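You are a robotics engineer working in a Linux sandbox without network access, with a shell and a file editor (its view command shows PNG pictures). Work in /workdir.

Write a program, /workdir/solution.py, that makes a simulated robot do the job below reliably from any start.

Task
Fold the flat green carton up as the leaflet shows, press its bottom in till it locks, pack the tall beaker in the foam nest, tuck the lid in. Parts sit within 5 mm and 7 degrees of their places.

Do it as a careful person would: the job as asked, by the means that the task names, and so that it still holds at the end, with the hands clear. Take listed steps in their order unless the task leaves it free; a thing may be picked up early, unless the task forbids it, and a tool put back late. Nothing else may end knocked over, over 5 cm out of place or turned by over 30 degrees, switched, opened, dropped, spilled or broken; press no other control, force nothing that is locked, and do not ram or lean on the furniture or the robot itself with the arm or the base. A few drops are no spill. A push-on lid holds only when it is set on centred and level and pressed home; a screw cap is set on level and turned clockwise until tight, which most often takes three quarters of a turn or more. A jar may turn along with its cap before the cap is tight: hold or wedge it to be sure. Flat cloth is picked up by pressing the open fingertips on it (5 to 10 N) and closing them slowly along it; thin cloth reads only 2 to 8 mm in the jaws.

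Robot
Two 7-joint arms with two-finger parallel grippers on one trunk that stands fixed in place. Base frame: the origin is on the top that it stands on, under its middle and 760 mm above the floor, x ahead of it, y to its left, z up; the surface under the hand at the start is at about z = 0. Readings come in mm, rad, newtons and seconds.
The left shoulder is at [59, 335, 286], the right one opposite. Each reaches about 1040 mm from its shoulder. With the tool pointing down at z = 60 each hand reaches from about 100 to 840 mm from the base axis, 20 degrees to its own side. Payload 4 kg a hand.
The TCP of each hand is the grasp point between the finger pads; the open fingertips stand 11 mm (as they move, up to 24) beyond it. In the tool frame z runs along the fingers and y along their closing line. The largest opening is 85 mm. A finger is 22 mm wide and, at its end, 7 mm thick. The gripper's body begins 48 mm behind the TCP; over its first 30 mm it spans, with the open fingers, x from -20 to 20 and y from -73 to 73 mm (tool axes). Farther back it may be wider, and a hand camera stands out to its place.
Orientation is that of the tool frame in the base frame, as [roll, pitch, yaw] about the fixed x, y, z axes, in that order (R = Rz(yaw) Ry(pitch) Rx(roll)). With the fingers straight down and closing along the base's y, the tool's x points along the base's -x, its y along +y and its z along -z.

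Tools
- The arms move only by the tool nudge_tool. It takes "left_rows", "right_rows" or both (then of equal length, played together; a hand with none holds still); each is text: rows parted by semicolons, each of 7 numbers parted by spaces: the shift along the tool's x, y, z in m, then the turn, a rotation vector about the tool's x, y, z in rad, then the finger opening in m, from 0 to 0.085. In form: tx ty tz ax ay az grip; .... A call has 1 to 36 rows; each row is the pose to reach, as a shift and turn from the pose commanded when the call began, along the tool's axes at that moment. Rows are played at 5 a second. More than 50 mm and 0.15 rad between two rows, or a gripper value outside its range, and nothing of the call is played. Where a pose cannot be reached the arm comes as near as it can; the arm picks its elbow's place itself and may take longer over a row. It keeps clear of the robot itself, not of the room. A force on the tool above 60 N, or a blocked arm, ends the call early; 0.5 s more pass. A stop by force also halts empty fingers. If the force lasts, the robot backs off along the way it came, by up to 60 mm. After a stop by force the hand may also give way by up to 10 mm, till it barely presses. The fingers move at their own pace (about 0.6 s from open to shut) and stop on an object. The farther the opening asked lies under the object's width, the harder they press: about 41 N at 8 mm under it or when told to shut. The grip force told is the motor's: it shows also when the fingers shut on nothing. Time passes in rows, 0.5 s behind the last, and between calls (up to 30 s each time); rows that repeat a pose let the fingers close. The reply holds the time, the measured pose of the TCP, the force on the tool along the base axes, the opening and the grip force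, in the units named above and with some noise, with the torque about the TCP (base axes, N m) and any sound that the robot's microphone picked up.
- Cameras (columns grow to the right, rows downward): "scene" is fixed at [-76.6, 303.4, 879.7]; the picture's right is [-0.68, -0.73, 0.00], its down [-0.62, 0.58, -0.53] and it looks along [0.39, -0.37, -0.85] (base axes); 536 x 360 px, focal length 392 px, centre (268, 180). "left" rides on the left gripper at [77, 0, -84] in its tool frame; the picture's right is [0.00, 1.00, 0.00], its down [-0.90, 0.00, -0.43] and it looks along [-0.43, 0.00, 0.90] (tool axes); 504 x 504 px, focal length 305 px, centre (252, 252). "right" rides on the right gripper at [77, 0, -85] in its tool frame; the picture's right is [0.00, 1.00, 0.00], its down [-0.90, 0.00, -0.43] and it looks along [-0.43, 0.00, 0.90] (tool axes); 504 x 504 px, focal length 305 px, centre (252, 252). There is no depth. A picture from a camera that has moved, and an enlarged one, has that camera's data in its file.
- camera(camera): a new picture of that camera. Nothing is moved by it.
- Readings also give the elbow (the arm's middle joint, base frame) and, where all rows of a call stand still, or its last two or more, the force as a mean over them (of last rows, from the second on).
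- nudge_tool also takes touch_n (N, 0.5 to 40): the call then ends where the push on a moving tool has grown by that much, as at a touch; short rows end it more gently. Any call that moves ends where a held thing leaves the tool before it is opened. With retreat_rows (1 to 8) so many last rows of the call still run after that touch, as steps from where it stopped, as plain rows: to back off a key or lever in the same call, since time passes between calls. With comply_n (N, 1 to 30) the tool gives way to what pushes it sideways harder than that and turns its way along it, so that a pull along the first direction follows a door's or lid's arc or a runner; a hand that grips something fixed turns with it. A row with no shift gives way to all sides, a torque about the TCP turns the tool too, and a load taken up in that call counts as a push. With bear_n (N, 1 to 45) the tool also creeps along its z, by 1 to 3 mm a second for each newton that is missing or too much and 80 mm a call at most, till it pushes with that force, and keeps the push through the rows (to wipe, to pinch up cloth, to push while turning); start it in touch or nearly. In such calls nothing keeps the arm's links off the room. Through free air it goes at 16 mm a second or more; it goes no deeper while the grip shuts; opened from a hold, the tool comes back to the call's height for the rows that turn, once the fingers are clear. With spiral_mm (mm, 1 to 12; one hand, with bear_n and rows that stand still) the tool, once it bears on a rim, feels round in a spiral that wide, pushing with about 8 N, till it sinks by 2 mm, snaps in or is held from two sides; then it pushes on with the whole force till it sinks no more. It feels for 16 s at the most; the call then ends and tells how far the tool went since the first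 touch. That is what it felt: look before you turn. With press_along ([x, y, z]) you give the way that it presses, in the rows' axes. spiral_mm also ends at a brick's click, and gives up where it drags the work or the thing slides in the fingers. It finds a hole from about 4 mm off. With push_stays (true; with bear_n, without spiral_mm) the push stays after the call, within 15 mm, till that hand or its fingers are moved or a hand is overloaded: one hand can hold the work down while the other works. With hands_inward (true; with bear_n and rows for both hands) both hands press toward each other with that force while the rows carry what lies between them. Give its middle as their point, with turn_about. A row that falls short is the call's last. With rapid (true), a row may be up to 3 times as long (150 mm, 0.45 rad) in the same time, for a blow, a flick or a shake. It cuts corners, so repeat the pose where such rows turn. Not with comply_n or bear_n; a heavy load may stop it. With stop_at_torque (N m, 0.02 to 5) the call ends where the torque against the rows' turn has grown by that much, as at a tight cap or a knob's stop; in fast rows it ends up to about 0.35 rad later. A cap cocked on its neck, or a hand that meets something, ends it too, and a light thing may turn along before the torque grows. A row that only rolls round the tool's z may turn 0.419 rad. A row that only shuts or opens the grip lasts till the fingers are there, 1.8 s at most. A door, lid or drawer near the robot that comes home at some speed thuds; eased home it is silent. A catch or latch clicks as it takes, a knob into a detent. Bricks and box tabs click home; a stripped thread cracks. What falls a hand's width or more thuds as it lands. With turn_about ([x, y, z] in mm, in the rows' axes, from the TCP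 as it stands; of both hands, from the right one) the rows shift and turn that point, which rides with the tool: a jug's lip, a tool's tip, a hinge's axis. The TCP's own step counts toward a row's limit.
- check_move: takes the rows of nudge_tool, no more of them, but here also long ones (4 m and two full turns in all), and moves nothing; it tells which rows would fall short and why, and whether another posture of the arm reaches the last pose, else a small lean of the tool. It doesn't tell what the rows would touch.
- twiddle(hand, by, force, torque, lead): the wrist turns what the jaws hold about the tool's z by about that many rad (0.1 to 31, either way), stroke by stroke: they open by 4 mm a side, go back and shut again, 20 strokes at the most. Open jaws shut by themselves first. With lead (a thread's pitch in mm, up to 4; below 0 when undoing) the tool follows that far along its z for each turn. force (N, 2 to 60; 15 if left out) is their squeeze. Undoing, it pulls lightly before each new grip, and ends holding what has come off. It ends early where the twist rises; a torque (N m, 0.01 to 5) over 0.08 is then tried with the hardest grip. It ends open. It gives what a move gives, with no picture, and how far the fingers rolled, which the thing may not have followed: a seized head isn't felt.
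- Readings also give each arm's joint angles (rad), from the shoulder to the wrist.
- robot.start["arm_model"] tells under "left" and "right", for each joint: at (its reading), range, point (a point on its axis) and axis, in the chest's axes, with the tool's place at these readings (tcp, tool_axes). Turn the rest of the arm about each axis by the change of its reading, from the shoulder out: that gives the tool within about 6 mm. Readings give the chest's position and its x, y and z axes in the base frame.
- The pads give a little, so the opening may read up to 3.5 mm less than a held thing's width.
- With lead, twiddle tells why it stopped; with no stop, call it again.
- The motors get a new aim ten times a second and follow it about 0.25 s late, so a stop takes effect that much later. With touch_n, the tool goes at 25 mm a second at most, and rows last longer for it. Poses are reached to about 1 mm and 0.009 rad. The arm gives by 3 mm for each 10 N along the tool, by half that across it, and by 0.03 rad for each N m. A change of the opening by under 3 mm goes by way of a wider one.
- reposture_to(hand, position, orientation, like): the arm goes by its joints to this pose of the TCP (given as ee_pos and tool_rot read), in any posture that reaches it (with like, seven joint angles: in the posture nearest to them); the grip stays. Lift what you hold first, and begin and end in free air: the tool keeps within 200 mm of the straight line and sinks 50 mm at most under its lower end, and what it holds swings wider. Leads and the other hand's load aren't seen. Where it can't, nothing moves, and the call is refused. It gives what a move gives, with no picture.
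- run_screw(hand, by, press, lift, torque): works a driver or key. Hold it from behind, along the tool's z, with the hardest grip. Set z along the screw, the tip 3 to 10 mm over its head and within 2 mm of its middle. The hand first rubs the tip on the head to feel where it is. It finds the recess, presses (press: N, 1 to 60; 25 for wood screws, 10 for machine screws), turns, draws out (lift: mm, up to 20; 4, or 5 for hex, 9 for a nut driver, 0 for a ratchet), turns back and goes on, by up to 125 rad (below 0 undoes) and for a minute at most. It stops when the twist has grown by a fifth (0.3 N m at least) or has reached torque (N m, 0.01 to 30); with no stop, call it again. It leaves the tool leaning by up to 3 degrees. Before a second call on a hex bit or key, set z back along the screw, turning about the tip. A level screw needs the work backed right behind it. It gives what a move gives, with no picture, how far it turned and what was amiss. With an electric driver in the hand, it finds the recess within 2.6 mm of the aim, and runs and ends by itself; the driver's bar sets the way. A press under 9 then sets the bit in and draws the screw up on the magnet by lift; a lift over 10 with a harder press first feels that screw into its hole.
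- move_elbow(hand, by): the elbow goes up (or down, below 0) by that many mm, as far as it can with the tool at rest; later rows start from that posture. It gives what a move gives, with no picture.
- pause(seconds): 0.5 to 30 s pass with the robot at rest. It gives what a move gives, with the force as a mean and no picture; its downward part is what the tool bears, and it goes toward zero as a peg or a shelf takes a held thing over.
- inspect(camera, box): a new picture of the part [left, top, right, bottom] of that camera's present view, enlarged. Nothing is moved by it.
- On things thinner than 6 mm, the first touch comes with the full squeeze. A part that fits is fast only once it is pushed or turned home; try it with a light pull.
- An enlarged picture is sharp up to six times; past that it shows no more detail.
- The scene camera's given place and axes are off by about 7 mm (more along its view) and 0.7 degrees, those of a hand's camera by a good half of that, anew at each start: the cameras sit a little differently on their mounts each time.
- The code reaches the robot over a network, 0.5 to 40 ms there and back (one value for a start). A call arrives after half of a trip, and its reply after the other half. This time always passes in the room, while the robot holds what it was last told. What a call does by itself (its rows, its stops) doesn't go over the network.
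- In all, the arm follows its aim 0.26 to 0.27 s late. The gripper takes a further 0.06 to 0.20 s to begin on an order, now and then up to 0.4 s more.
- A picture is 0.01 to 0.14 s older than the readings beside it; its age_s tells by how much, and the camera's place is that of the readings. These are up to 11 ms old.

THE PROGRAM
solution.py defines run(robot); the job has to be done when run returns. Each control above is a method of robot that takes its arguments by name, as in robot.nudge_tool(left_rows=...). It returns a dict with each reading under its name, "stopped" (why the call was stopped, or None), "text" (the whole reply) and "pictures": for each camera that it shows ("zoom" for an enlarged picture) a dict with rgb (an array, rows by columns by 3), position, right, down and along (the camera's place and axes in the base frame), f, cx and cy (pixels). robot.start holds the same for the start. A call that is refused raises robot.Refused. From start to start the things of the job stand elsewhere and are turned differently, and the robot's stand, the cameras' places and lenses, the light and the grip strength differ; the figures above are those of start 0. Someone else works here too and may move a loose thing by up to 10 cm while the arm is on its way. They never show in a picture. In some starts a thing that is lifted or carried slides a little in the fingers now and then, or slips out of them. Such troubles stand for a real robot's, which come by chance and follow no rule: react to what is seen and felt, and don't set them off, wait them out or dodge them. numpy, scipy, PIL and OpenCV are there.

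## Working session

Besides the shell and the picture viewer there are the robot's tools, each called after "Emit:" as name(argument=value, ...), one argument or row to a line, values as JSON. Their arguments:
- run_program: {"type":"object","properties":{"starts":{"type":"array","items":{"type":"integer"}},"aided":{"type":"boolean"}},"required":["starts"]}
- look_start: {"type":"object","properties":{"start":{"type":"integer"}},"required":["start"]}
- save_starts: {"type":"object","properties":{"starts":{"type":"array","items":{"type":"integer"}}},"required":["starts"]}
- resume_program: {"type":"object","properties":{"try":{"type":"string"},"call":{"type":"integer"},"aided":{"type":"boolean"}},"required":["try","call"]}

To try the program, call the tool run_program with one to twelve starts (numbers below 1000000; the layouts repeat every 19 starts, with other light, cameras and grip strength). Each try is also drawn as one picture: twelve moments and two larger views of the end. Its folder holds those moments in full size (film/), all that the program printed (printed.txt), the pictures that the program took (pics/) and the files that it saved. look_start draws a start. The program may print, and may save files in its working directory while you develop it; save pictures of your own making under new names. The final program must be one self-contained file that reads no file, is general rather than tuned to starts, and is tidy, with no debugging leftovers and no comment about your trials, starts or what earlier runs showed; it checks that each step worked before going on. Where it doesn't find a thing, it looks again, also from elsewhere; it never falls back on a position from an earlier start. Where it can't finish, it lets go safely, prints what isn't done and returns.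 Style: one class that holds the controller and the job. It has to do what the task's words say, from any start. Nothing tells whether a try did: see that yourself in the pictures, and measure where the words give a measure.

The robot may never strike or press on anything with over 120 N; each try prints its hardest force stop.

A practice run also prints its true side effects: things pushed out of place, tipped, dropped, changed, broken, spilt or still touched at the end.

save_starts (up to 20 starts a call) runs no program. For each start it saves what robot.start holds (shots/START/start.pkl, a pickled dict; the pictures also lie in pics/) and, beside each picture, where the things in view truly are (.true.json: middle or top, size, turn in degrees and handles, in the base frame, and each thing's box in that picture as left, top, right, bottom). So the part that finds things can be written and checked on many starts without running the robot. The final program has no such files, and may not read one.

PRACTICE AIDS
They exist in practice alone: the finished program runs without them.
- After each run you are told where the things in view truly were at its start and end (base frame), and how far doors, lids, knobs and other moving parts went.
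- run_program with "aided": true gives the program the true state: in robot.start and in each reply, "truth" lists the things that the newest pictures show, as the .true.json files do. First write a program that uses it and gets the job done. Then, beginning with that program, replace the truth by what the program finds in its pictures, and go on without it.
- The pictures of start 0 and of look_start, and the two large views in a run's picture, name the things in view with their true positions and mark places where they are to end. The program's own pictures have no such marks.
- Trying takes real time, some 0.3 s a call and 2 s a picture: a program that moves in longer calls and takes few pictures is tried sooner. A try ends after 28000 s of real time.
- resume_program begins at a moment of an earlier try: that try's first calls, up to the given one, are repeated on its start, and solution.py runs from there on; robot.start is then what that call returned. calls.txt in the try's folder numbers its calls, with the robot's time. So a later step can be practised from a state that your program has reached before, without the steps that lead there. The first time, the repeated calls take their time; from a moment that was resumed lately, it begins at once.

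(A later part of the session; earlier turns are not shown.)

Emit:
resume_program(
  try="023_start0",
  call=127,
  aided=true,
)

```text
start 0: the program ran to its end; ended at 229 s after 22 calls; force stops 0; side effects: beaker carton tuck is still touched; picture: runs/025_start0/film.png
truly, at the start (base frame, mm): green beaker carton middle [248.0, 69.0, 0.0], turned 44.0 degrees; foam nest middle [198.0, -94.0, 32.0], turned -68.0 degrees; tall beaker middle [344.0, -71.0, 54.0], turned -138.0 degrees; tuck flap middle [557.0, 163.0, 235.0], turned to 63.0 degrees (shut 90.0, open 0.0); front wall middle [561.0, 163.0, 178.0], turned to 89.9 degrees (shut 0.0, open 90.0); lid middle [610.0, 163.0, 242.0], turned to 87.2 degrees (shut 90.0, open -15.0); other side wall middle [611.0, 217.0, 180.0], turned to 89.9 degrees (shut 0.0, open 90.0); tuck flap middle [563.0, 167.0, 111.0], turned to 58.0 degrees (shut 90.0, open 0.0); notched bottom flap middle [591.0, 163.0, 122.0], turned to 89.9 degrees (shut 90.0, open 0.0); tuck flap middle [570.0, 285.0, 133.0], turned to 86.0 degrees (shut 90.0, open 0.0); second dust flap middle [613.0, 81.0, 242.0], turned to 80.0 degrees (shut 90.0, open 0.0); other side wall middle [616.0, 101.0, 179.0], turned to 89.9 degrees (shut 0.0, open 90.0); first dust flap middle [614.0, -106.0, 242.0], turned to 80.0 degrees (shut 90.0, open 0.0); tuck flap middle [572.0, -71.0, 270.0], turned to 78.0 degrees (shut 90.0, open 0.0); tuck flap middle [570.0, 46.0, 267.0], turned to 87.0 degrees (shut 90.0, open 0.0); lid middle [617.0, 167.0, 120.0], turned to 90.1 degrees (shut 90.0, open -15.0)
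truly, at the end (base frame, mm): green beaker carton middle [306.0, 104.0, 60.0], turned 180.0 degrees; foam nest middle [305.0, 154.0, 27.0], turned 0.0 degrees; tall beaker middle [302.0, 153.0, 61.0], turned -76.0 degrees; green beaker carton tuck flap middle [307.0, 174.0, 188.0], turned to 95.4 degrees (shut 90.0, open 0.0); green beaker carton lid middle [306.0, 136.0, 157.0], turned to 40.3 degrees (shut 90.0, open 0.0); green beaker carton second dust flap middle [344.0, 156.0, 131.0], turned to 51.7 degrees (shut 90.0, open 0.0); green beaker carton first dust flap middle [267.0, 157.0, 132.0], turned to 50.6 degrees (shut 90.0, open 0.0); green beaker carton front wall middle [305.0, 203.0, 58.0], turned to 89.0 degrees (shut 90.0, open 4.0); green beaker carton other side wall middle [360.0, 153.0, 59.0], turned to 89.0 degrees (shut 90.0, open 4.0); green beaker carton side wall middle [251.0, 154.0, 59.0], turned to 89.0 degrees (shut 90.0, open 4.0); green beaker carton bottom tongue flap middle [306.0, 130.0, 1.0], turned to 89.6 degrees (shut 90.0, open 0.0); green beaker carton second hooked bottom flap middle [341.0, 137.0, 2.0], turned to 89.8 degrees (shut 90.0, open 0.0); beaker board middle [282.0, -132.0, 4.0], turned -89.0 degrees; tuck flap middle [562.0, 52.0, 111.0], turned to 58.0 degrees (shut 90.0, open 0.0); front wall middle [566.0, 46.0, 178.0], turned to 89.9 degrees (shut 0.0, open 90.0); front wall middle [566.0, 52.0, 58.0], turned to 90.0 degrees (shut 0.0, open 90.0)
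truly, parts that move: tuck flap turns from 90 (shut) to 0 (open) degrees: 63 at the start, 63 to 63 on the way, 63 at the end; front wall turns from 0 (shut) to 90 (open) degrees: 89.9 at the start, 89.9 to 89.9 on the way, 89.9 at the end; lid turns from 90 (shut) to -15 (open) degrees: 87.2 at the start, 87.2 to 87.2 on the way, 87.2 at the end; other side wall turns from 0 (shut) to 90 (open) degrees: 89.9 at the start, 89.9 to 89.9 on the way, 89.9 at the end; tuck flap turns from 90 (shut) to 0 (open) degrees: 58 at the start, 58 to 58 on the way, 58 at the end; notched bottom flap turns from 90 (shut) to 0 (open) degrees: 89.9 at the start, 89.9 to 89.9 on the way, 89.9 at the end; tuck flap turns from 90 (shut) to 0 (open) degrees: 86 at the start, 86 to 86 on the way, 86 at the end; second dust flap turns from 90 (shut) to 0 (open) degrees: 80 at the start, 80 to 80 on the way, 80 at the end
[303.  172.5 120.5]
out lid 89.9 tuck -15.5 dust 89.7 75.0 [-0.3, 1.1] -0.4 []
(13, -8, 76, 12) lid 90.1 tuck 27.7 dust 90.0 75.0 [0.9, 0.7] 0.6 []
(7, -14, 76, 12) lid 90.1 tuck 57.5 dust 90.0 75.0 [0.6, -0.1] 0.1 []
(22, -10, 76, 12) lid 79.7 tuck 24.4 dust 84.0 76.0 [-0.6, -0.1] -0.7 []
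(22, 3, 76) lid 78.3 tuck 24.3 dust 83.2 76.0 [0.0, -0.5] 1.0 []
(13, 3.5, 76) lid 72.0 tuck 35.8 dust 79.4 75.0 [1.7, 1.5] 0.0 []
(9, 4.5, 76) lid 68.6 tuck 54.0 dust 77.3 75.0 [0.5, 0.4] -1.0 []
(4, 4.5, 76) lid 66.4 tuck 73.6 dust 75.8 75.0 [1.0, 0.7] -0.4 []
(0, 4, 76) lid 65.7 tuck 84.4 dust 75.3 75.0 [0.4, 0.1] -2.3 []
(-4, 3, 76) lid 60.5 tuck 93.4 dust 71.5 75.0 [-0.5, -0.1] -0.6 []
(-4, 3, 66) lid 62.0 tuck 122.5 dust 72.7 83.0 [-0.6, 3.5] -0.2 []
  OFF left [ 2.2 -2.5  3.7] 1.0 []
(-3, 3, 58) lid 60.5 tuck 141.1 dust 71.6 86.0 [-1.4, 7.1] 1.2 []
  OFF left [ 3.3 -4.9  7.2] 1.8 []
(-2, 3, 50) lid 56.7 tuck 158.8 dust 68.5 91.0 [-5.1, 13.7] 0.1 []
  OFF left [ 4.5 -7.6  9.6] 2.7 []
(0, 3, 42) lid 53.1 tuck 172.0 dust 65.4 97.0 [-6.7, 19.7] -0.3 []
STOP stopped in row 3 (left hand): the force on the tool changed by as much as was asked; the commanded pose now lies on the row's line, as far along as the tool got
down lid 49.5 tuck 165.2 dust 61.7 100.0 [0.4, 8.7] 0.7 ["stopped in row 3 (left hand): the force on the tool changed by as much as was asked; the commanded pose now lies on the row's line, as far along as the tool got"]
STOP stopped in row 2 (left hand): the held thing left the tool; the commanded pose is now the measured one
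end lid 40.3 tuck 95.4 dust 50.6 104.0 [-1.2, 1.9] -0.2 ['stopped in row 2 (left hand): the held thing left the tool; the commanded pose is now the measured one']
```

```bash
cd /workdir; ls; cat dev/base.py; cat dev/t3.py
```

```text
dev
pics
runs
shots
solution.py
start0
tmp
import numpy as np, pickle, json
from scipy.spatial.transform import Rotation as Rot
from PIL import Image
np.set_printoptions(precision=1, suppress=True, linewidth=200)

def unit(v):
    v = np.asarray(v, float); return v / np.linalg.norm(v)
def frame(z, y):
    z = unit(z); y = unit(np.asarray(y, float) - z * np.dot(y, z))
    return np.column_stack([np.cross(y, z), y, z])
def rot(axis, deg):
    return Rot.from_rotvec(unit(axis) * np.radians(deg)).as_matrix()
def down(deg=0):
    return rot([0, 0, 1], deg) @ frame([0, 0, -1], [0, 1, 0])
Z = np.array([0, 0, 1.])

class Base:
    def __init__(s, robot):
        s.model = robot.start.get('arm_model') or pickle.load(open('/workdir/shots/0/start.pkl','rb'))['arm_model']
        s.r = robot; s.last = robot.start; s.truth = robot.start.get('truth')
        s.cmd = {h: s.pose(h) for h in ('left', 'right')}
        s.grip = {h: min(85, s.last[h + '_opening']) if s.last[h+'_finger_force']<3 else 0 for h in ('left', 'right')}
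    def pose(s, h):
        return np.array(s.last[h + '_ee_pos'], float), Rot.from_euler('xyz', s.last[h + '_tool_rot']).as_matrix()
    def take(s, r):
        if 't' in r and 'left_ee_pos' in r: s.last = r
        if 'truth' in r: s.truth = r['truth']
        return r
    def interp(s, h, way, mm, rad):
        p, R = s.cmd[h]; g = s.grip[h]; out = []
        for w in way:
            p1 = p if w[0] is None else np.array(w[0], float)
            R1 = R if len(w) < 2 or w[1] is None else w[1]
            g1 = g if len(w) < 3 or w[2] is None else w[2]
            rv = Rot.from_matrix(R.T @ R1).as_rotvec()
            n = max(1, int(np.ceil(max(np.linalg.norm(p1 - p) / mm, np.linalg.norm(rv) / rad) - 1e-6)))
            for k in range(1, n + 1):
                out.append((p + (p1 - p) * k / n, R @ Rot.from_rotvec(rv * k / n).as_matrix(), g1))
            p, R, g = p1, R1, g1
        return out
    def rows(s, h, poses):
        p0, R0 = s.cmd[h]
        return '; '.join(' '.join('%.5f' % v for v in (*(R0.T @ (p - p0) / 1000), *Rot.from_matrix(R0.T @ R).as_rotvec(), min(.085, max(0, g / 1000)))) for p, R, g in poses)
    def go(s, mm=40, rad=.13, left=None, right=None, **kw):
        paths = {h: s.interp(h, w, mm, rad) for h, w in (('left', left), ('right', right)) if w}
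        n = max(len(p) for p in paths.values())
        for h in paths: paths[h] += [paths[h][-1]] * (n - len(paths[h]))
        k = 0
        while k < n:
            m = min(36, n - k)
            for h in paths:
                for j in range(m):
                    if np.linalg.norm(Rot.from_matrix(s.cmd[h][1].T @ paths[h][k + j][1]).as_rotvec()) > 2.8: m = j; break
            r = s.take(s.r.nudge_tool(**{h + '_rows': s.rows(h, p[k:k + m]) for h, p in paths.items()}, **kw))
            k += m
            for h in paths:
                s.cmd[h] = paths[h][k - 1][:2]; s.grip[h] = paths[h][k - 1][2]
            if r['stopped']:
                print('STOP', r['stopped'])
                for h in paths: s.cmd[h] = s.pose(h)
                break
        for h in paths:
            e = s.pose(h)[0] - s.cmd[h][0]
            ea = np.degrees(np.linalg.norm(Rot.from_matrix(s.pose(h)[1].T @ s.cmd[h][1]).as_rotvec()))
            if np.linalg.norm(e) > 4 or ea > 2: print('  OFF', h, e, round(ea, 1), [l for l in r['text'].split('\n') if 'short' in l or 'reach' in l])
        return r
    def mv(s, h, p=None, R=None, g=None, **kw):
        return s.go(**{h: [(p, R, g)]}, **kw)
    def st(s, tag=''):
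        r = s.last
        for h in ('left', 'right'):
            print(tag, h[0], np.array(r[h + '_ee_pos']), 'F', np.array(r.get(h + '_mean force', r[h + '_wrist_force'])), 'op', r[h + '_opening'], r[h + '_finger_force'], 'q', [round(v,2) for v in r[h + '_joint angles']])
        for l in r['text'].split('\n'):
            if 'sound' in l or 'click' in l or 'thud' in l: print('   ', l)
    def pic(s, c, box=None):
        r = s.take(s.r.camera(camera=c) if box is None else s.r.inspect(camera=c, box=box))
        return next(iter(r['pictures'].values()))
    def thing(s, name):
        for t in s.truth or []:
            if t['name'] == name: return t
    def parts(s):
        for t in s.truth or []:
            if t['name'].startswith('green') or t['name'] in ('foam nest', 'tall beaker'): print('   ', {k: v for k, v in t.items() if k not in ('moves',)})
    def cam_pose(s, at, along, dist, right):
        a = unit(along); rr = unit(np.asarray(right, float) - a * np.dot(a, right)); d = np.cross(a, rr)
        C = np.column_stack([rr, d, a]); T = np.column_stack([[0, 1, 0], [-.902, 0, -.432], [-.432, 0, .902]])
        R = C @ np.linalg.inv(T); R = Rot.from_matrix(R).as_matrix()
        return np.asarray(at, float) - a * dist - R @ [77, 0, -84.5], R
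    def ang(s):
        print('    ang', {t['name'][20:].replace(' bottom flap','').replace(' flap',''): t['now'] for t in s.truth or [] if t['name'].startswith('green beaker carton ')}, [(t['centre'], t['yaw'], t['tilt']) for t in s.truth or [] if t['name']=='green beaker carton'])
    def a(s, tag='', *names):
        d = {t['name'][20:].replace(' bottom flap','').replace(' flap','').replace('bottom ',''): t['now'] for t in s.truth or [] if t['name'].startswith('green beaker carton ')}
        w = d.get('side wall', d.get('front wall', d.get('other side wall')))
        print('   ', tag, 't', s.last['t'], 'wall', w, {k: v for k, v in sorted(d.items()) if 'wall' not in k and abs(v) > 1 and not (k[:3] in ('not','ton') or 'hook' in k) * (abs(v-90)<.6)}, [(t['centre'], t['yaw'], t['tilt']) for t in s.truth or [] if t['name']=='green beaker carton'])
    def fk(s, h, q):
        m = s.model[h]; R = np.eye(3); t = np.zeros(3); pts = []; axs = []
        for a, p, q0, qi in zip(m['axis'], m['point'], m['at'], q):
            a = unit(a); p = np.array(p); pts.append(R @ p + t); axs.append(R @ a)
            Q = Rot.from_rotvec(a * (qi - q0)).as_matrix(); t = t + R @ (p - Q @ p); R = R @ Q
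        o = np.array([0, 0, 285.8])
        return R @ m['tcp'] + t + o, R @ np.array(m['tool_axes']).T, np.array(pts) + o, np.array(axs)
    def ik(s, h, p, R, q, up=1.0, n=60):
        q = np.array(q, float); lo, hi = np.array(s.model[h]['range']).T
        for k in range(n):
            p0, R0, pts, axs = s.fk(h, q)
            e = np.r_[(p - p0) / 300, Rot.from_matrix(R @ R0.T).as_rotvec()]
            J = np.vstack([np.cross(axs, p0 - pts).T / 300, axs.T])
            Ji = J.T @ np.linalg.inv(J @ J.T + 1e-3 * np.eye(6))
            g = np.zeros(7); g[:3] = np.cross(axs[:3], pts[3] - pts[:3])[:, 2] / 300
            dq = Ji @ e + (np.eye(7) - Ji @ J) @ g * up * (0.5 if k < n - 8 else 0)
            q = q + dq * min(1, .4 / max(1e-9, abs(dq).max()))
            q[::2] = (q[::2] + np.pi) % (2 * np.pi) - np.pi; q[1::2] = np.clip(q[1::2], lo[1::2], hi[1::2])
        return q, np.linalg.norm(e) * 300
    def q(s, h): return np.array(s.last[h + '_joint angles'])
    def best(s, h, p, R):
        out = []
        az = np.arctan2(p[1] - (330 if h == 'left' else -330), p[0] - 60) * (-1 if h == 'left' else 1)
        for q5, q6 in ((0, 1.2), (0, -1.0), (1.5, 1.2), (-1.5, 1.2)):
            q, e = s.ik(h, p, R, [az, .5, 0, 1.6, q5, q6, 0])
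            out.append((e + 3 * abs(q[4]) + 100 * max(0, abs(q[::2]).max() - 2.95), q, e))
        return min(out, key=lambda o: o[0])[1:]
    def jump(s, h, p, R, like=None):
        p = np.array(p, float)
        if like is None: like, e = s.best(h, p, R)
        r = s.take(s.r.reposture_to(hand=h, position=[float(v) for v in p], orientation=[float(v) for v in Rot.from_matrix(R).as_euler('xyz')], like=[float(v) for v in np.clip(like, -3.04, 3.04)]))
        s.cmd[h] = (p, R)
        if r['stopped']: print('STOP', r['stopped']); s.cmd[h] = s.pose(h)
        return r
    def front(s):
        f = s.thing('green beaker carton front wall'); n = s.thing('green beaker carton notched bottom flap')
        v = unit(f['axis']); u = unit(np.array(n['axis']) - v * np.dot(v, n['axis']))
        return np.array(f['centre']), np.column_stack([u, v, np.cross(u, v)])
    def sim(s, h, way, q=None, show=True):
        q = s.q(h) if q is None else np.array(q, float); keep = s.cmd[h]; s.cmd[h] = s.fk(h, q)[:2]; qs = []
        for w in way:
            for p, R, g in s.interp(h, [w], 40, .13):
                for k in range(3):
                    p0, R0, pts, axs = s.fk(h, q)
                    e = np.r_[(p - p0) / 300, Rot.from_matrix(R @ R0.T).as_rotvec()]
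                    J = np.vstack([np.cross(axs, p0 - pts).T / 300, axs.T])
                    q = q + J.T @ np.linalg.solve(J @ J.T + 1e-3 * np.eye(6), e)
                qs.append(q); s.cmd[h] = (p, R)
            if show: print('   sim', h, np.round(q, 2).tolist(), 'elbow', pts[3].round())
        s.cmd[h] = keep; qs = np.array(qs); lo, hi = np.array(s.model[h]['range']).T
        if show: print('   margin', np.round(np.minimum(qs - lo, hi - qs).min(0), 2).tolist())
        return q
def run(robot):
    b = Base(robot)
    b.take(robot.pause(seconds=.6)); b.cmd={h:b.pose(h) for h in b.cmd}
    b.grip['left']=15; b.grip['right']=50
    b.pic('left'); b.pic('right')
    t=b.thing('green beaker carton'); a=np.radians(t['yaw']); u=np.array([np.cos(a),np.sin(a),0]); w=np.cross(u,Z)
    c=np.array(t['centre'])*[1,1,0]+w*97.5+u*1+Z*120.5; print(c)
    P=lambda a,f,z: c+u*a+w*f+Z*z
    L=lambda g: 10.5+57*(np.cos(np.arcsin(g/114-.1045))-.766)
    def claw(f,z,g,gam=3):
        R=frame(-Z*np.cos(np.radians(gam))-w*np.sin(np.radians(gam)),-w)
        return (P(0,f,z)-R[:,2]*L(g)+R[:,1]*g/2,R,g)
    def A(tag):
        d={t['name'][20:24]:t['now'] for t in b.truth if t['name'].startswith('green beaker carton ')}
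        print(tag,'lid',d.get('lid'),'tuck',d.get('tuck'),'dust',d.get('firs'),b.thing('green beaker carton')['centre'][1],b.last['left_wrist_force'][1:],b.last['right_wrist_force'][1],[l for l in b.last['text'].split('\n') if not l.startswith(('left','right','t:','chest'))])
    b.go(left=[claw(-2,10,15,12),claw(-2,10,35,12),claw(-2,10,55,12),claw(-2,10,76,12),claw(12,6,76,12)],mm=15); A('out')
    for a in ((13,-8,76,12),(7,-14,76,12),(22,-10,76,12),(22,3,76),(13,3.5,76),(9,4.5,76),(4,4.5,76),(0,4,76),(-4,3,76),(-4,3,66),(-3,3,58),(-2,3,50),(0,3,42)):
        b.go(left=[claw(*a)]*2,mm=5); A(a)
    b.pic('left'); b.pic('right')
    b.go(left=[claw(4,3,42,0),claw(4,-3,42,0)],mm=3,touch_n=6); A('down')
    b.go(left=[(b.cmd['left'][0]+Z*60+w*30,)],right=[(b.cmd['right'][0]+Z*50-w*50,)]); A('end'); b.pic('left')
```

```bash
cd /workdir; ls runs; ls dev tmp; cat tmp/s.py tmp/mp.py tmp/lay.py; cat shots/0/*.true.json 2>/dev/null | head -100; ls shots/0 shots/0/pics
```

```text
002_start1
003_start8
004_start0
005_start0
006_start0
007_start0
008_start0
009_start0
010_start0
011_start0
012_start0
013_start0
014_start0
015_start0
016_start0
017_start0
018_start0
019_start0
020_start0
021_start0
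022_start0
023_start0
024_start0
025_start0
dev:
base.py
t1.py
t2.py
t3.py

tmp:
a.png
b.png
lay.py
m.png
m0.png
m12.png
m18.png
m6.png
mont.py
mp.py
rect.py
s.py
s1.py
import sys; sys.path.insert(0,'/workdir/dev')
from base import *
class Rb: pass
r=Rb(); r.start=pickle.load(open('/workdir/shots/0/start.pkl','rb')); b=Base(r)
import sys, glob, numpy as np
from PIL import Image, ImageDraw
# usage: mp.py out cols gain files...
out, cols, gain = sys.argv[1], int(sys.argv[2]), float(sys.argv[3])
fs = sys.argv[4:]
ims=[Image.open(f).convert('RGB') for f in fs]
W=max(i.width for i in ims); H=max(i.height for i in ims)
M=Image.new('RGB',(W*cols,H*((len(ims)+cols-1)//cols)))
for j,(f,im) in enumerate(zip(fs,ims)):
    im=Image.fromarray((255*(np.asarray(im)/255.)**(1/gain)).astype('uint8'))
    ImageDraw.Draw(im).text((4,4),f.split('/')[-1][:-4],fill=(255,255,0))
    M.paste(im,((j%cols)*W,(j//cols)*H))
M.save(out)
exec(open('/workdir/tmp/s.py').read())
import glob, cv2
def truths(k):
    allt={}
    for f in glob.glob(f'/workdir/shots/{k}/pics/*.true.json'):
        t=json.load(open(f)); t=t if isinstance(t,list) else t.get('things',t)
        for x in t: allt[x['name']]=x
    return allt
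if __name__=='__main__':
  tiles=[]
  for k in range(19):
    s=pickle.load(open(f'shots/{k}/start.pkl','rb')); T=truths(k)
    X,Y=np.meshgrid(np.arange(620,-60,-2.),np.arange(700,-320,-2.),indexing='ij')
    out=np.zeros(X.shape+(3,),'uint8')
    for c in ('scene',):
        p=s['pictures'][c]; d=np.stack([X,Y,X*0],-1)-p['position']; z=d@np.array(p['along'])
        im=cv2.remap(np.array(p['rgb']),(p['cx']+p['f']*(d@np.array(p['right']))/z).astype('f4'),(p['cy']+p['f']*(d@np.array(p['down']))/z).astype('f4'),cv2.INTER_LINEAR)
        out=(255*(im/255.)**.6).astype('uint8')
    px=lambda P:(int((700-P[1])/2),int((620-P[0])/2))
    for q in ((60,330),(0,0)): cv2.circle(out,px(q),23,(255,0,0),1)
    t=T.get('green beaker carton')
    if t:
        a=np.radians(t['yaw']); u=np.array([np.cos(a),np.sin(a)]); v=np.array([-u[1],u[0]]); c=np.array(t['centre'][:2])
        pts=[(-53,176),(53,176),(53,101),(150,101),(150,-124),(43,-124),(43,-60),(-53,-108)]
        cv2.polylines(out,[np.array([px(c+u*a+v*bb) for a,bb in pts])],True,(255,255,0)); cv2.circle(out,px(c+137*u-117*v),4,(255,0,255),-1)
        print(k,(c+137*u-117*v).round(), round(np.linalg.norm(c+137*u-117*v-[60,330])))
    cv2.putText(out,str(k),(3,15),0,.6,(255,255,0)); tiles.append(out)
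  tiles.append(out*0)
  Image.fromarray(np.vstack([np.hstack(tiles[i:i+4]) for i in range(0,20,4)])).save('tmp/m.png')
shots/0:
pics
start.pkl

shots/0/pics:
000_left.json
000_left.png
000_left.true.json
000_right.json
000_right.png
000_right.true.json
000_scene.json
000_scene.png
000_scene.true.json
```

```bash
cd /workdir; cat dev/t1.py dev/t2.py; cat shots/0/pics/000_scene.true.json | head -c 5000; ls runs/025_start0 runs/025_start0/pics runs/025_start0/film; cat runs/025_start0/printed.txt
```

```text
def run(robot):
    b = Base(robot)
    c = np.array([248,69,0.]); 
    u = np.array([np.cos(np.radians(44)), np.sin(np.radians(44)), 0]); v = np.cross(Z,u)
    b.go(left=[b.cam_pose(c+u*50+v*40, -Z, 330, [0,1,0])], right=[((430,-230,330),)])
    b.st()
    b.pic('left'); b.parts()
    for box in ([0,0,252,252],[252,0,504,252],[0,150,252,402],[252,150,504,402]):
        b.pic('left', box)
    b.parts()
    b.go(left=[((350,300,300),down(0))])
    print(b.r.check_move(right_rows=b.rows('right',b.interp('right',[b.cam_pose((520,-260,130),(1,0,-.7),340,(0,1,0))],40,.13)))['text'])
    b.go(right=[b.cam_pose((520,-260,130),(1,0,-.7),340,(0,1,0))])
    b.st()
    b.pic('right')
    for box in ([80,80,252,252],[252,80,424,252],[80,200,252,372],[252,200,424,372]):
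        b.pic('right', box)
def run(robot):
    b = Base(robot)
    b.grip['left']=15; b.grip['right']=30
    b.pic('right'); b.pic('scene')
    c,F=b.front(); F=np.array([[-1,0,0],[0,-1,0],[0,0,1.]]); u,v,w=F.T; print(c)
    P=lambda a,bb,z: c+F@[a,bb,z]
    def E(a,s,z,phi,g):
        R=rot(u,phi)@frame(-v,w)
        return P(a,60-s,z)-R[:,2]*23+R[:,1]*g/2, R, g
    print(E(0,0,0,30,20)[1][:,2])
    b.go(right=[E(-30,-150,60,30,20),E(-30,-20,10,30,20)]); b.a()
    b.pic('right')
    b.go(right=[E(-30,-5,-3,30,20),E(-30,9,-7,30,20)],mm=5); b.a('in')
    b.go(right=[E(-30,11,-5,20,16),E(-30,13,-3,10,10),E(-30,15,-2,0,4)]); b.a('level')
    b.go(right=[E(-30,66,-2,0,4)],mm=8); b.a('deep'); b.st()
    for uu in (0,25,35,38,40,41,42,43,44):
        b.go(right=[E(uu,66,-2,0,4)],mm=6); b.a(uu); print('     ',b.last['right_wrist_force'],b.last['left_wrist_force'],b.last['right_ee_pos'],b.front()[0])
{"time_s": 0.0, "things": [{"name": "green beaker carton", "centre": [248.0, 69.0, 0.0], "size": [107.0, 120.0, 1.0], "yaw": 44.0, "tilt": 0, "foot_top_z": [0.0, 1.0], "box": [224, 224, 272, 259]}, {"name": "foam nest", "centre": [198.0, -94.0, 32.0], "size": [103.0, 93.0, 48.0], "yaw": -68.0, "tilt": 0, "foot_top_z": [8.0, 56.0], "box": [285, 177, 337, 232]}, {"name": "tall beaker", "centre": [344.0, -71.0, 54.0], "size": [58.0, 58.0, 92.0], "yaw": -138.0, "tilt": 0, "foot_top_z": [8.0, 100.0], "box": [252, 148, 276, 186]}, {"name": "tuck flap", "centre": [557.0, 163.0, 235.0], "handles": [[556.0, 163.0, 234.0]], "moves": "turns", "axis": [-0.01, -1.0, -0.01], "pivot": [562.0, 163.0, 244.0], "now": 63.0, "shut_open": [90.0, 0.0], "box": [96, 108, 130, 136]}, {"name": "front wall", "centre": [561.0, 163.0, 178.0], "moves": "turns", "axis": [-0.01, -0.01, 1.0], "pivot": [562.0, 110.0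, 119.0], "now": 89.9, "shut_open": [0.0, 90.0], "box": [96, 116, 150, 164]}, {"name": "lid", "centre": [610.0, 163.0, 242.0], "handles": [[570.0, 163.0, 243.0]], "moves": "turns", "axis": [-0.01, -1.0, -0.01], "pivot": [660.0, 162.0, 240.0], "now": 87.2, "shut_open": [90.0, -15.0], "box": [108, 83, 129, 111]}, {"name": "other side wall", "centre": [611.0, 217.0, 180.0], "moves": "turns", "axis": [0.01, 0.01, -1.0], "pivot": [661.0, 216.0, 121.0], "now": 89.9, "shut_open": [0.0, 90.0], "box": [89, 131, 111, 165]}, {"name": "tuck flap", "centre": [563.0, 167.0, 111.0], "handles": [[562.0, 167.0, 110.0]], "moves": "turns", "axis": [-0.01, -1.0, 0.0], "pivot": [568.0, 167.0, 120.0], "now": 58.0, "shut_open": [90.0, 0.0], "box": [108, 142, 149, 169]}, {"name": "notched bottom flap", "centre": [591.0, 163.0, 122.0], "handles": [[602.0, 163.0, 122.0]], "moves": "turns", "axis": [-0.01, -1.0, -0.01], "pivot": [562.0, 164.0, 122.0], "now": 89.9, "shut_open": [90.0, 0.0]}, {"name": "tuck flap", "centre": [570.0, 285.0, 133.0], "handles": [[569.0, 285.0, 132.0]], "moves": "turns", "axis": [-0.03, -1.0, 0.0], "pivot": [573.0, 285.0, 143.0], "now": 86.0, "shut_open": [90.0, 0.0], "box": [56, 160, 102, 190]}, {"name": "second dust flap", "centre": [613.0, 81.0, 242.0], "handles": [[616.0, 67.0, 244.0]], "moves": "turns", "axis": [1.0, 0.0, 0.0], "pivot": [616.0, 101.0, 239.0], "now": 80.0, "shut_open": [90.0, 0.0], "box": [115, 80, 150, 102]}, {"name": "other side wall", "centre": [616.0, 101.0, 179.0], "moves": "turns", "axis": [0.0, 0.0, -1.0], "pivot": [665.0, 100.0, 120.0], "now": 89.9, "shut_open": [0.0, 90.0], "box": [115, 81, 152, 137]}, {"name": "first dust flap", "centre": [614.0, -106.0, 242.0], "handles": [[618.0, -93.0, 244.0]], "moves": "turns", "axis": [-1.0, 0.02, 0.0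], "pivot": [617.0, -126.0, 238.0], "now": 80.0, "shut_open": [90.0, 0.0], "box": [200, 51, 217, 60]}, {"name": "tuck flap", "centre": [572.0, -71.0, 270.0], "handles": [[571.0, -71.0, 269.0]], "moves": "turns", "axis": [-0.02, -1.0, 0.0], "pivot": [577.0, -71.0, 278.0], "now": 78.0, "shut_open": [90.0, 0.0], "box": [176, 41, 215, 68]}, {"name": "tuck flap", "centre": [570.0, 46.0, 267.0], "handles": [[569.0, 46.0, 265.0]], "moves": "turns", "axis": [0.0, -1.0, 0.0], "pivot": [574.0, 46.0, 275.0], "now": 87.0, "shut_open": [90.0, 0.0], "box": [132, 66, 175, 95]}, {"name": "lid", "centre": [617.0, 167.0, 120.0], "handles": [[576.0, 167.0, 120.0]], "moves": "turns", "axis": [-0.01, -1.0, 0.0], "pivot": [667.0, 166.0, 120.0], "now": 90.1, "shut_open": [90.0, -15.0], "box": [91, 144, 108, 164]}]}runs/025_start0:
calls.txt
film
film.png
pics
printed.txt
solution.py

runs/025_start0/film:
00_207s.png
01_207s.png
02_207s.png
03_218s.png
04_218s.png
05_218s.png
06_218s.png
07_218s.png
08_218s.png
09_229s.png
10_229s.png
11_229s.png

runs/025_start0/pics:
174_left.json
174_left.png
175_right.json
175_right.png
191_left.json
191_left.png
192_right.json
192_right.png
195_left.json
195_left.png
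[303.  172.5 120.5]
out lid 89.9 tuck -15.5 dust 89.7 75.0 [-0.3, 1.1] -0.4 []
(13, -8, 76, 12) lid 90.1 tuck 27.7 dust 90.0 75.0 [0.9, 0.7] 0.6 []
(7, -14, 76, 12) lid 90.1 tuck 57.5 dust 90.0 75.0 [0.6, -0.1] 0.1 []
(22, -10, 76, 12) lid 79.7 tuck 24.4 dust 84.0 76.0 [-0.6, -0.1] -0.7 []
(22, 3, 76) lid 78.3 tuck 24.3 dust 83.2 76.0 [0.0, -0.5] 1.0 []
(13, 3.5, 76) lid 72.0 tuck 35.8 dust 79.4 75.0 [1.7, 1.5] 0.0 []
(9, 4.5, 76) lid 68.6 tuck 54.0 dust 77.3 75.0 [0.5, 0.4] -1.0 []
(4, 4.5, 76) lid 66.4 tuck 73.6 dust 75.8 75.0 [1.0, 0.7] -0.4 []
(0, 4, 76) lid 65.7 tuck 84.4 dust 75.3 75.0 [0.4, 0.1] -2.3 []
(-4, 3, 76) lid 60.5 tuck 93.4 dust 71.5 75.0 [-0.5, -0.1] -0.6 []
(-4, 3, 66) lid 62.0 tuck 122.5 dust 72.7 83.0 [-0.6, 3.5] -0.2 []
  OFF left [ 2.2 -2.5  3.7] 1.0 []
(-3, 3, 58) lid 60.5 tuck 141.1 dust 71.6 86.0 [-1.4, 7.1] 1.2 []
  OFF left [ 3.3 -4.9  7.2] 1.8 []
(-2, 3, 50) lid 56.7 tuck 158.8 dust 68.5 91.0 [-5.1, 13.7] 0.1 []
  OFF left [ 4.5 -7.6  9.6] 2.7 []
(0, 3, 42) lid 53.1 tuck 172.0 dust 65.4 97.0 [-6.7, 19.7] -0.3 []
STOP stopped in row 3 (left hand): the force on the tool changed by as much as was asked; the commanded pose now lies on the row's line, as far along as the tool got
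down lid 49.5 tuck 165.2 dust 61.7 100.0 [0.4, 8.7] 0.7 ["stopped in row 3 (left hand): the force on the tool changed by as much as was asked; the commanded pose now lies on the row's line, as far along as the tool got"]
STOP stopped in row 2 (left hand): the held thing left the tool; the commanded pose is now the measured one
end lid 40.3 tuck 95.4 dust 50.6 104.0 [-1.2, 1.9] -0.2 ['stopped in row 2 (left hand): the held thing left the tool; the commanded pose is now the measured one']
```

View /workdir/start0/pics/000_scene.png

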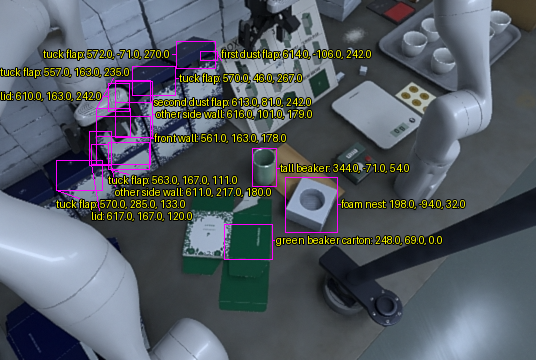

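```bash
cd /workdir; python3 tmp/mp.py tmp/m.png 3 1.5 runs/025_start0/pics/174_left.png runs/025_start0/pics/175_right.png runs/025_start0/pics/191_left.png runs/025_start0/pics/192_right.png runs/025_start0/pics/195_left.png runs/025_start0/film/05_218s.png; for r in 010 011 012 015 016 017 021 022 023; do echo "== $r"; sed -n '/^def run/,$p' runs/${r}_start0/solution.py | wc; done
```

```text
== 010
     11      28     580
== 011
     23      57    1100
== 012
     23      62    1041
== 015
     17      43     776
== 016
     18      87    1008
== 017
     19      35     960
== 021
     38     130    2400
== 022
     28      71    1576
== 023
     32      83    1944
```

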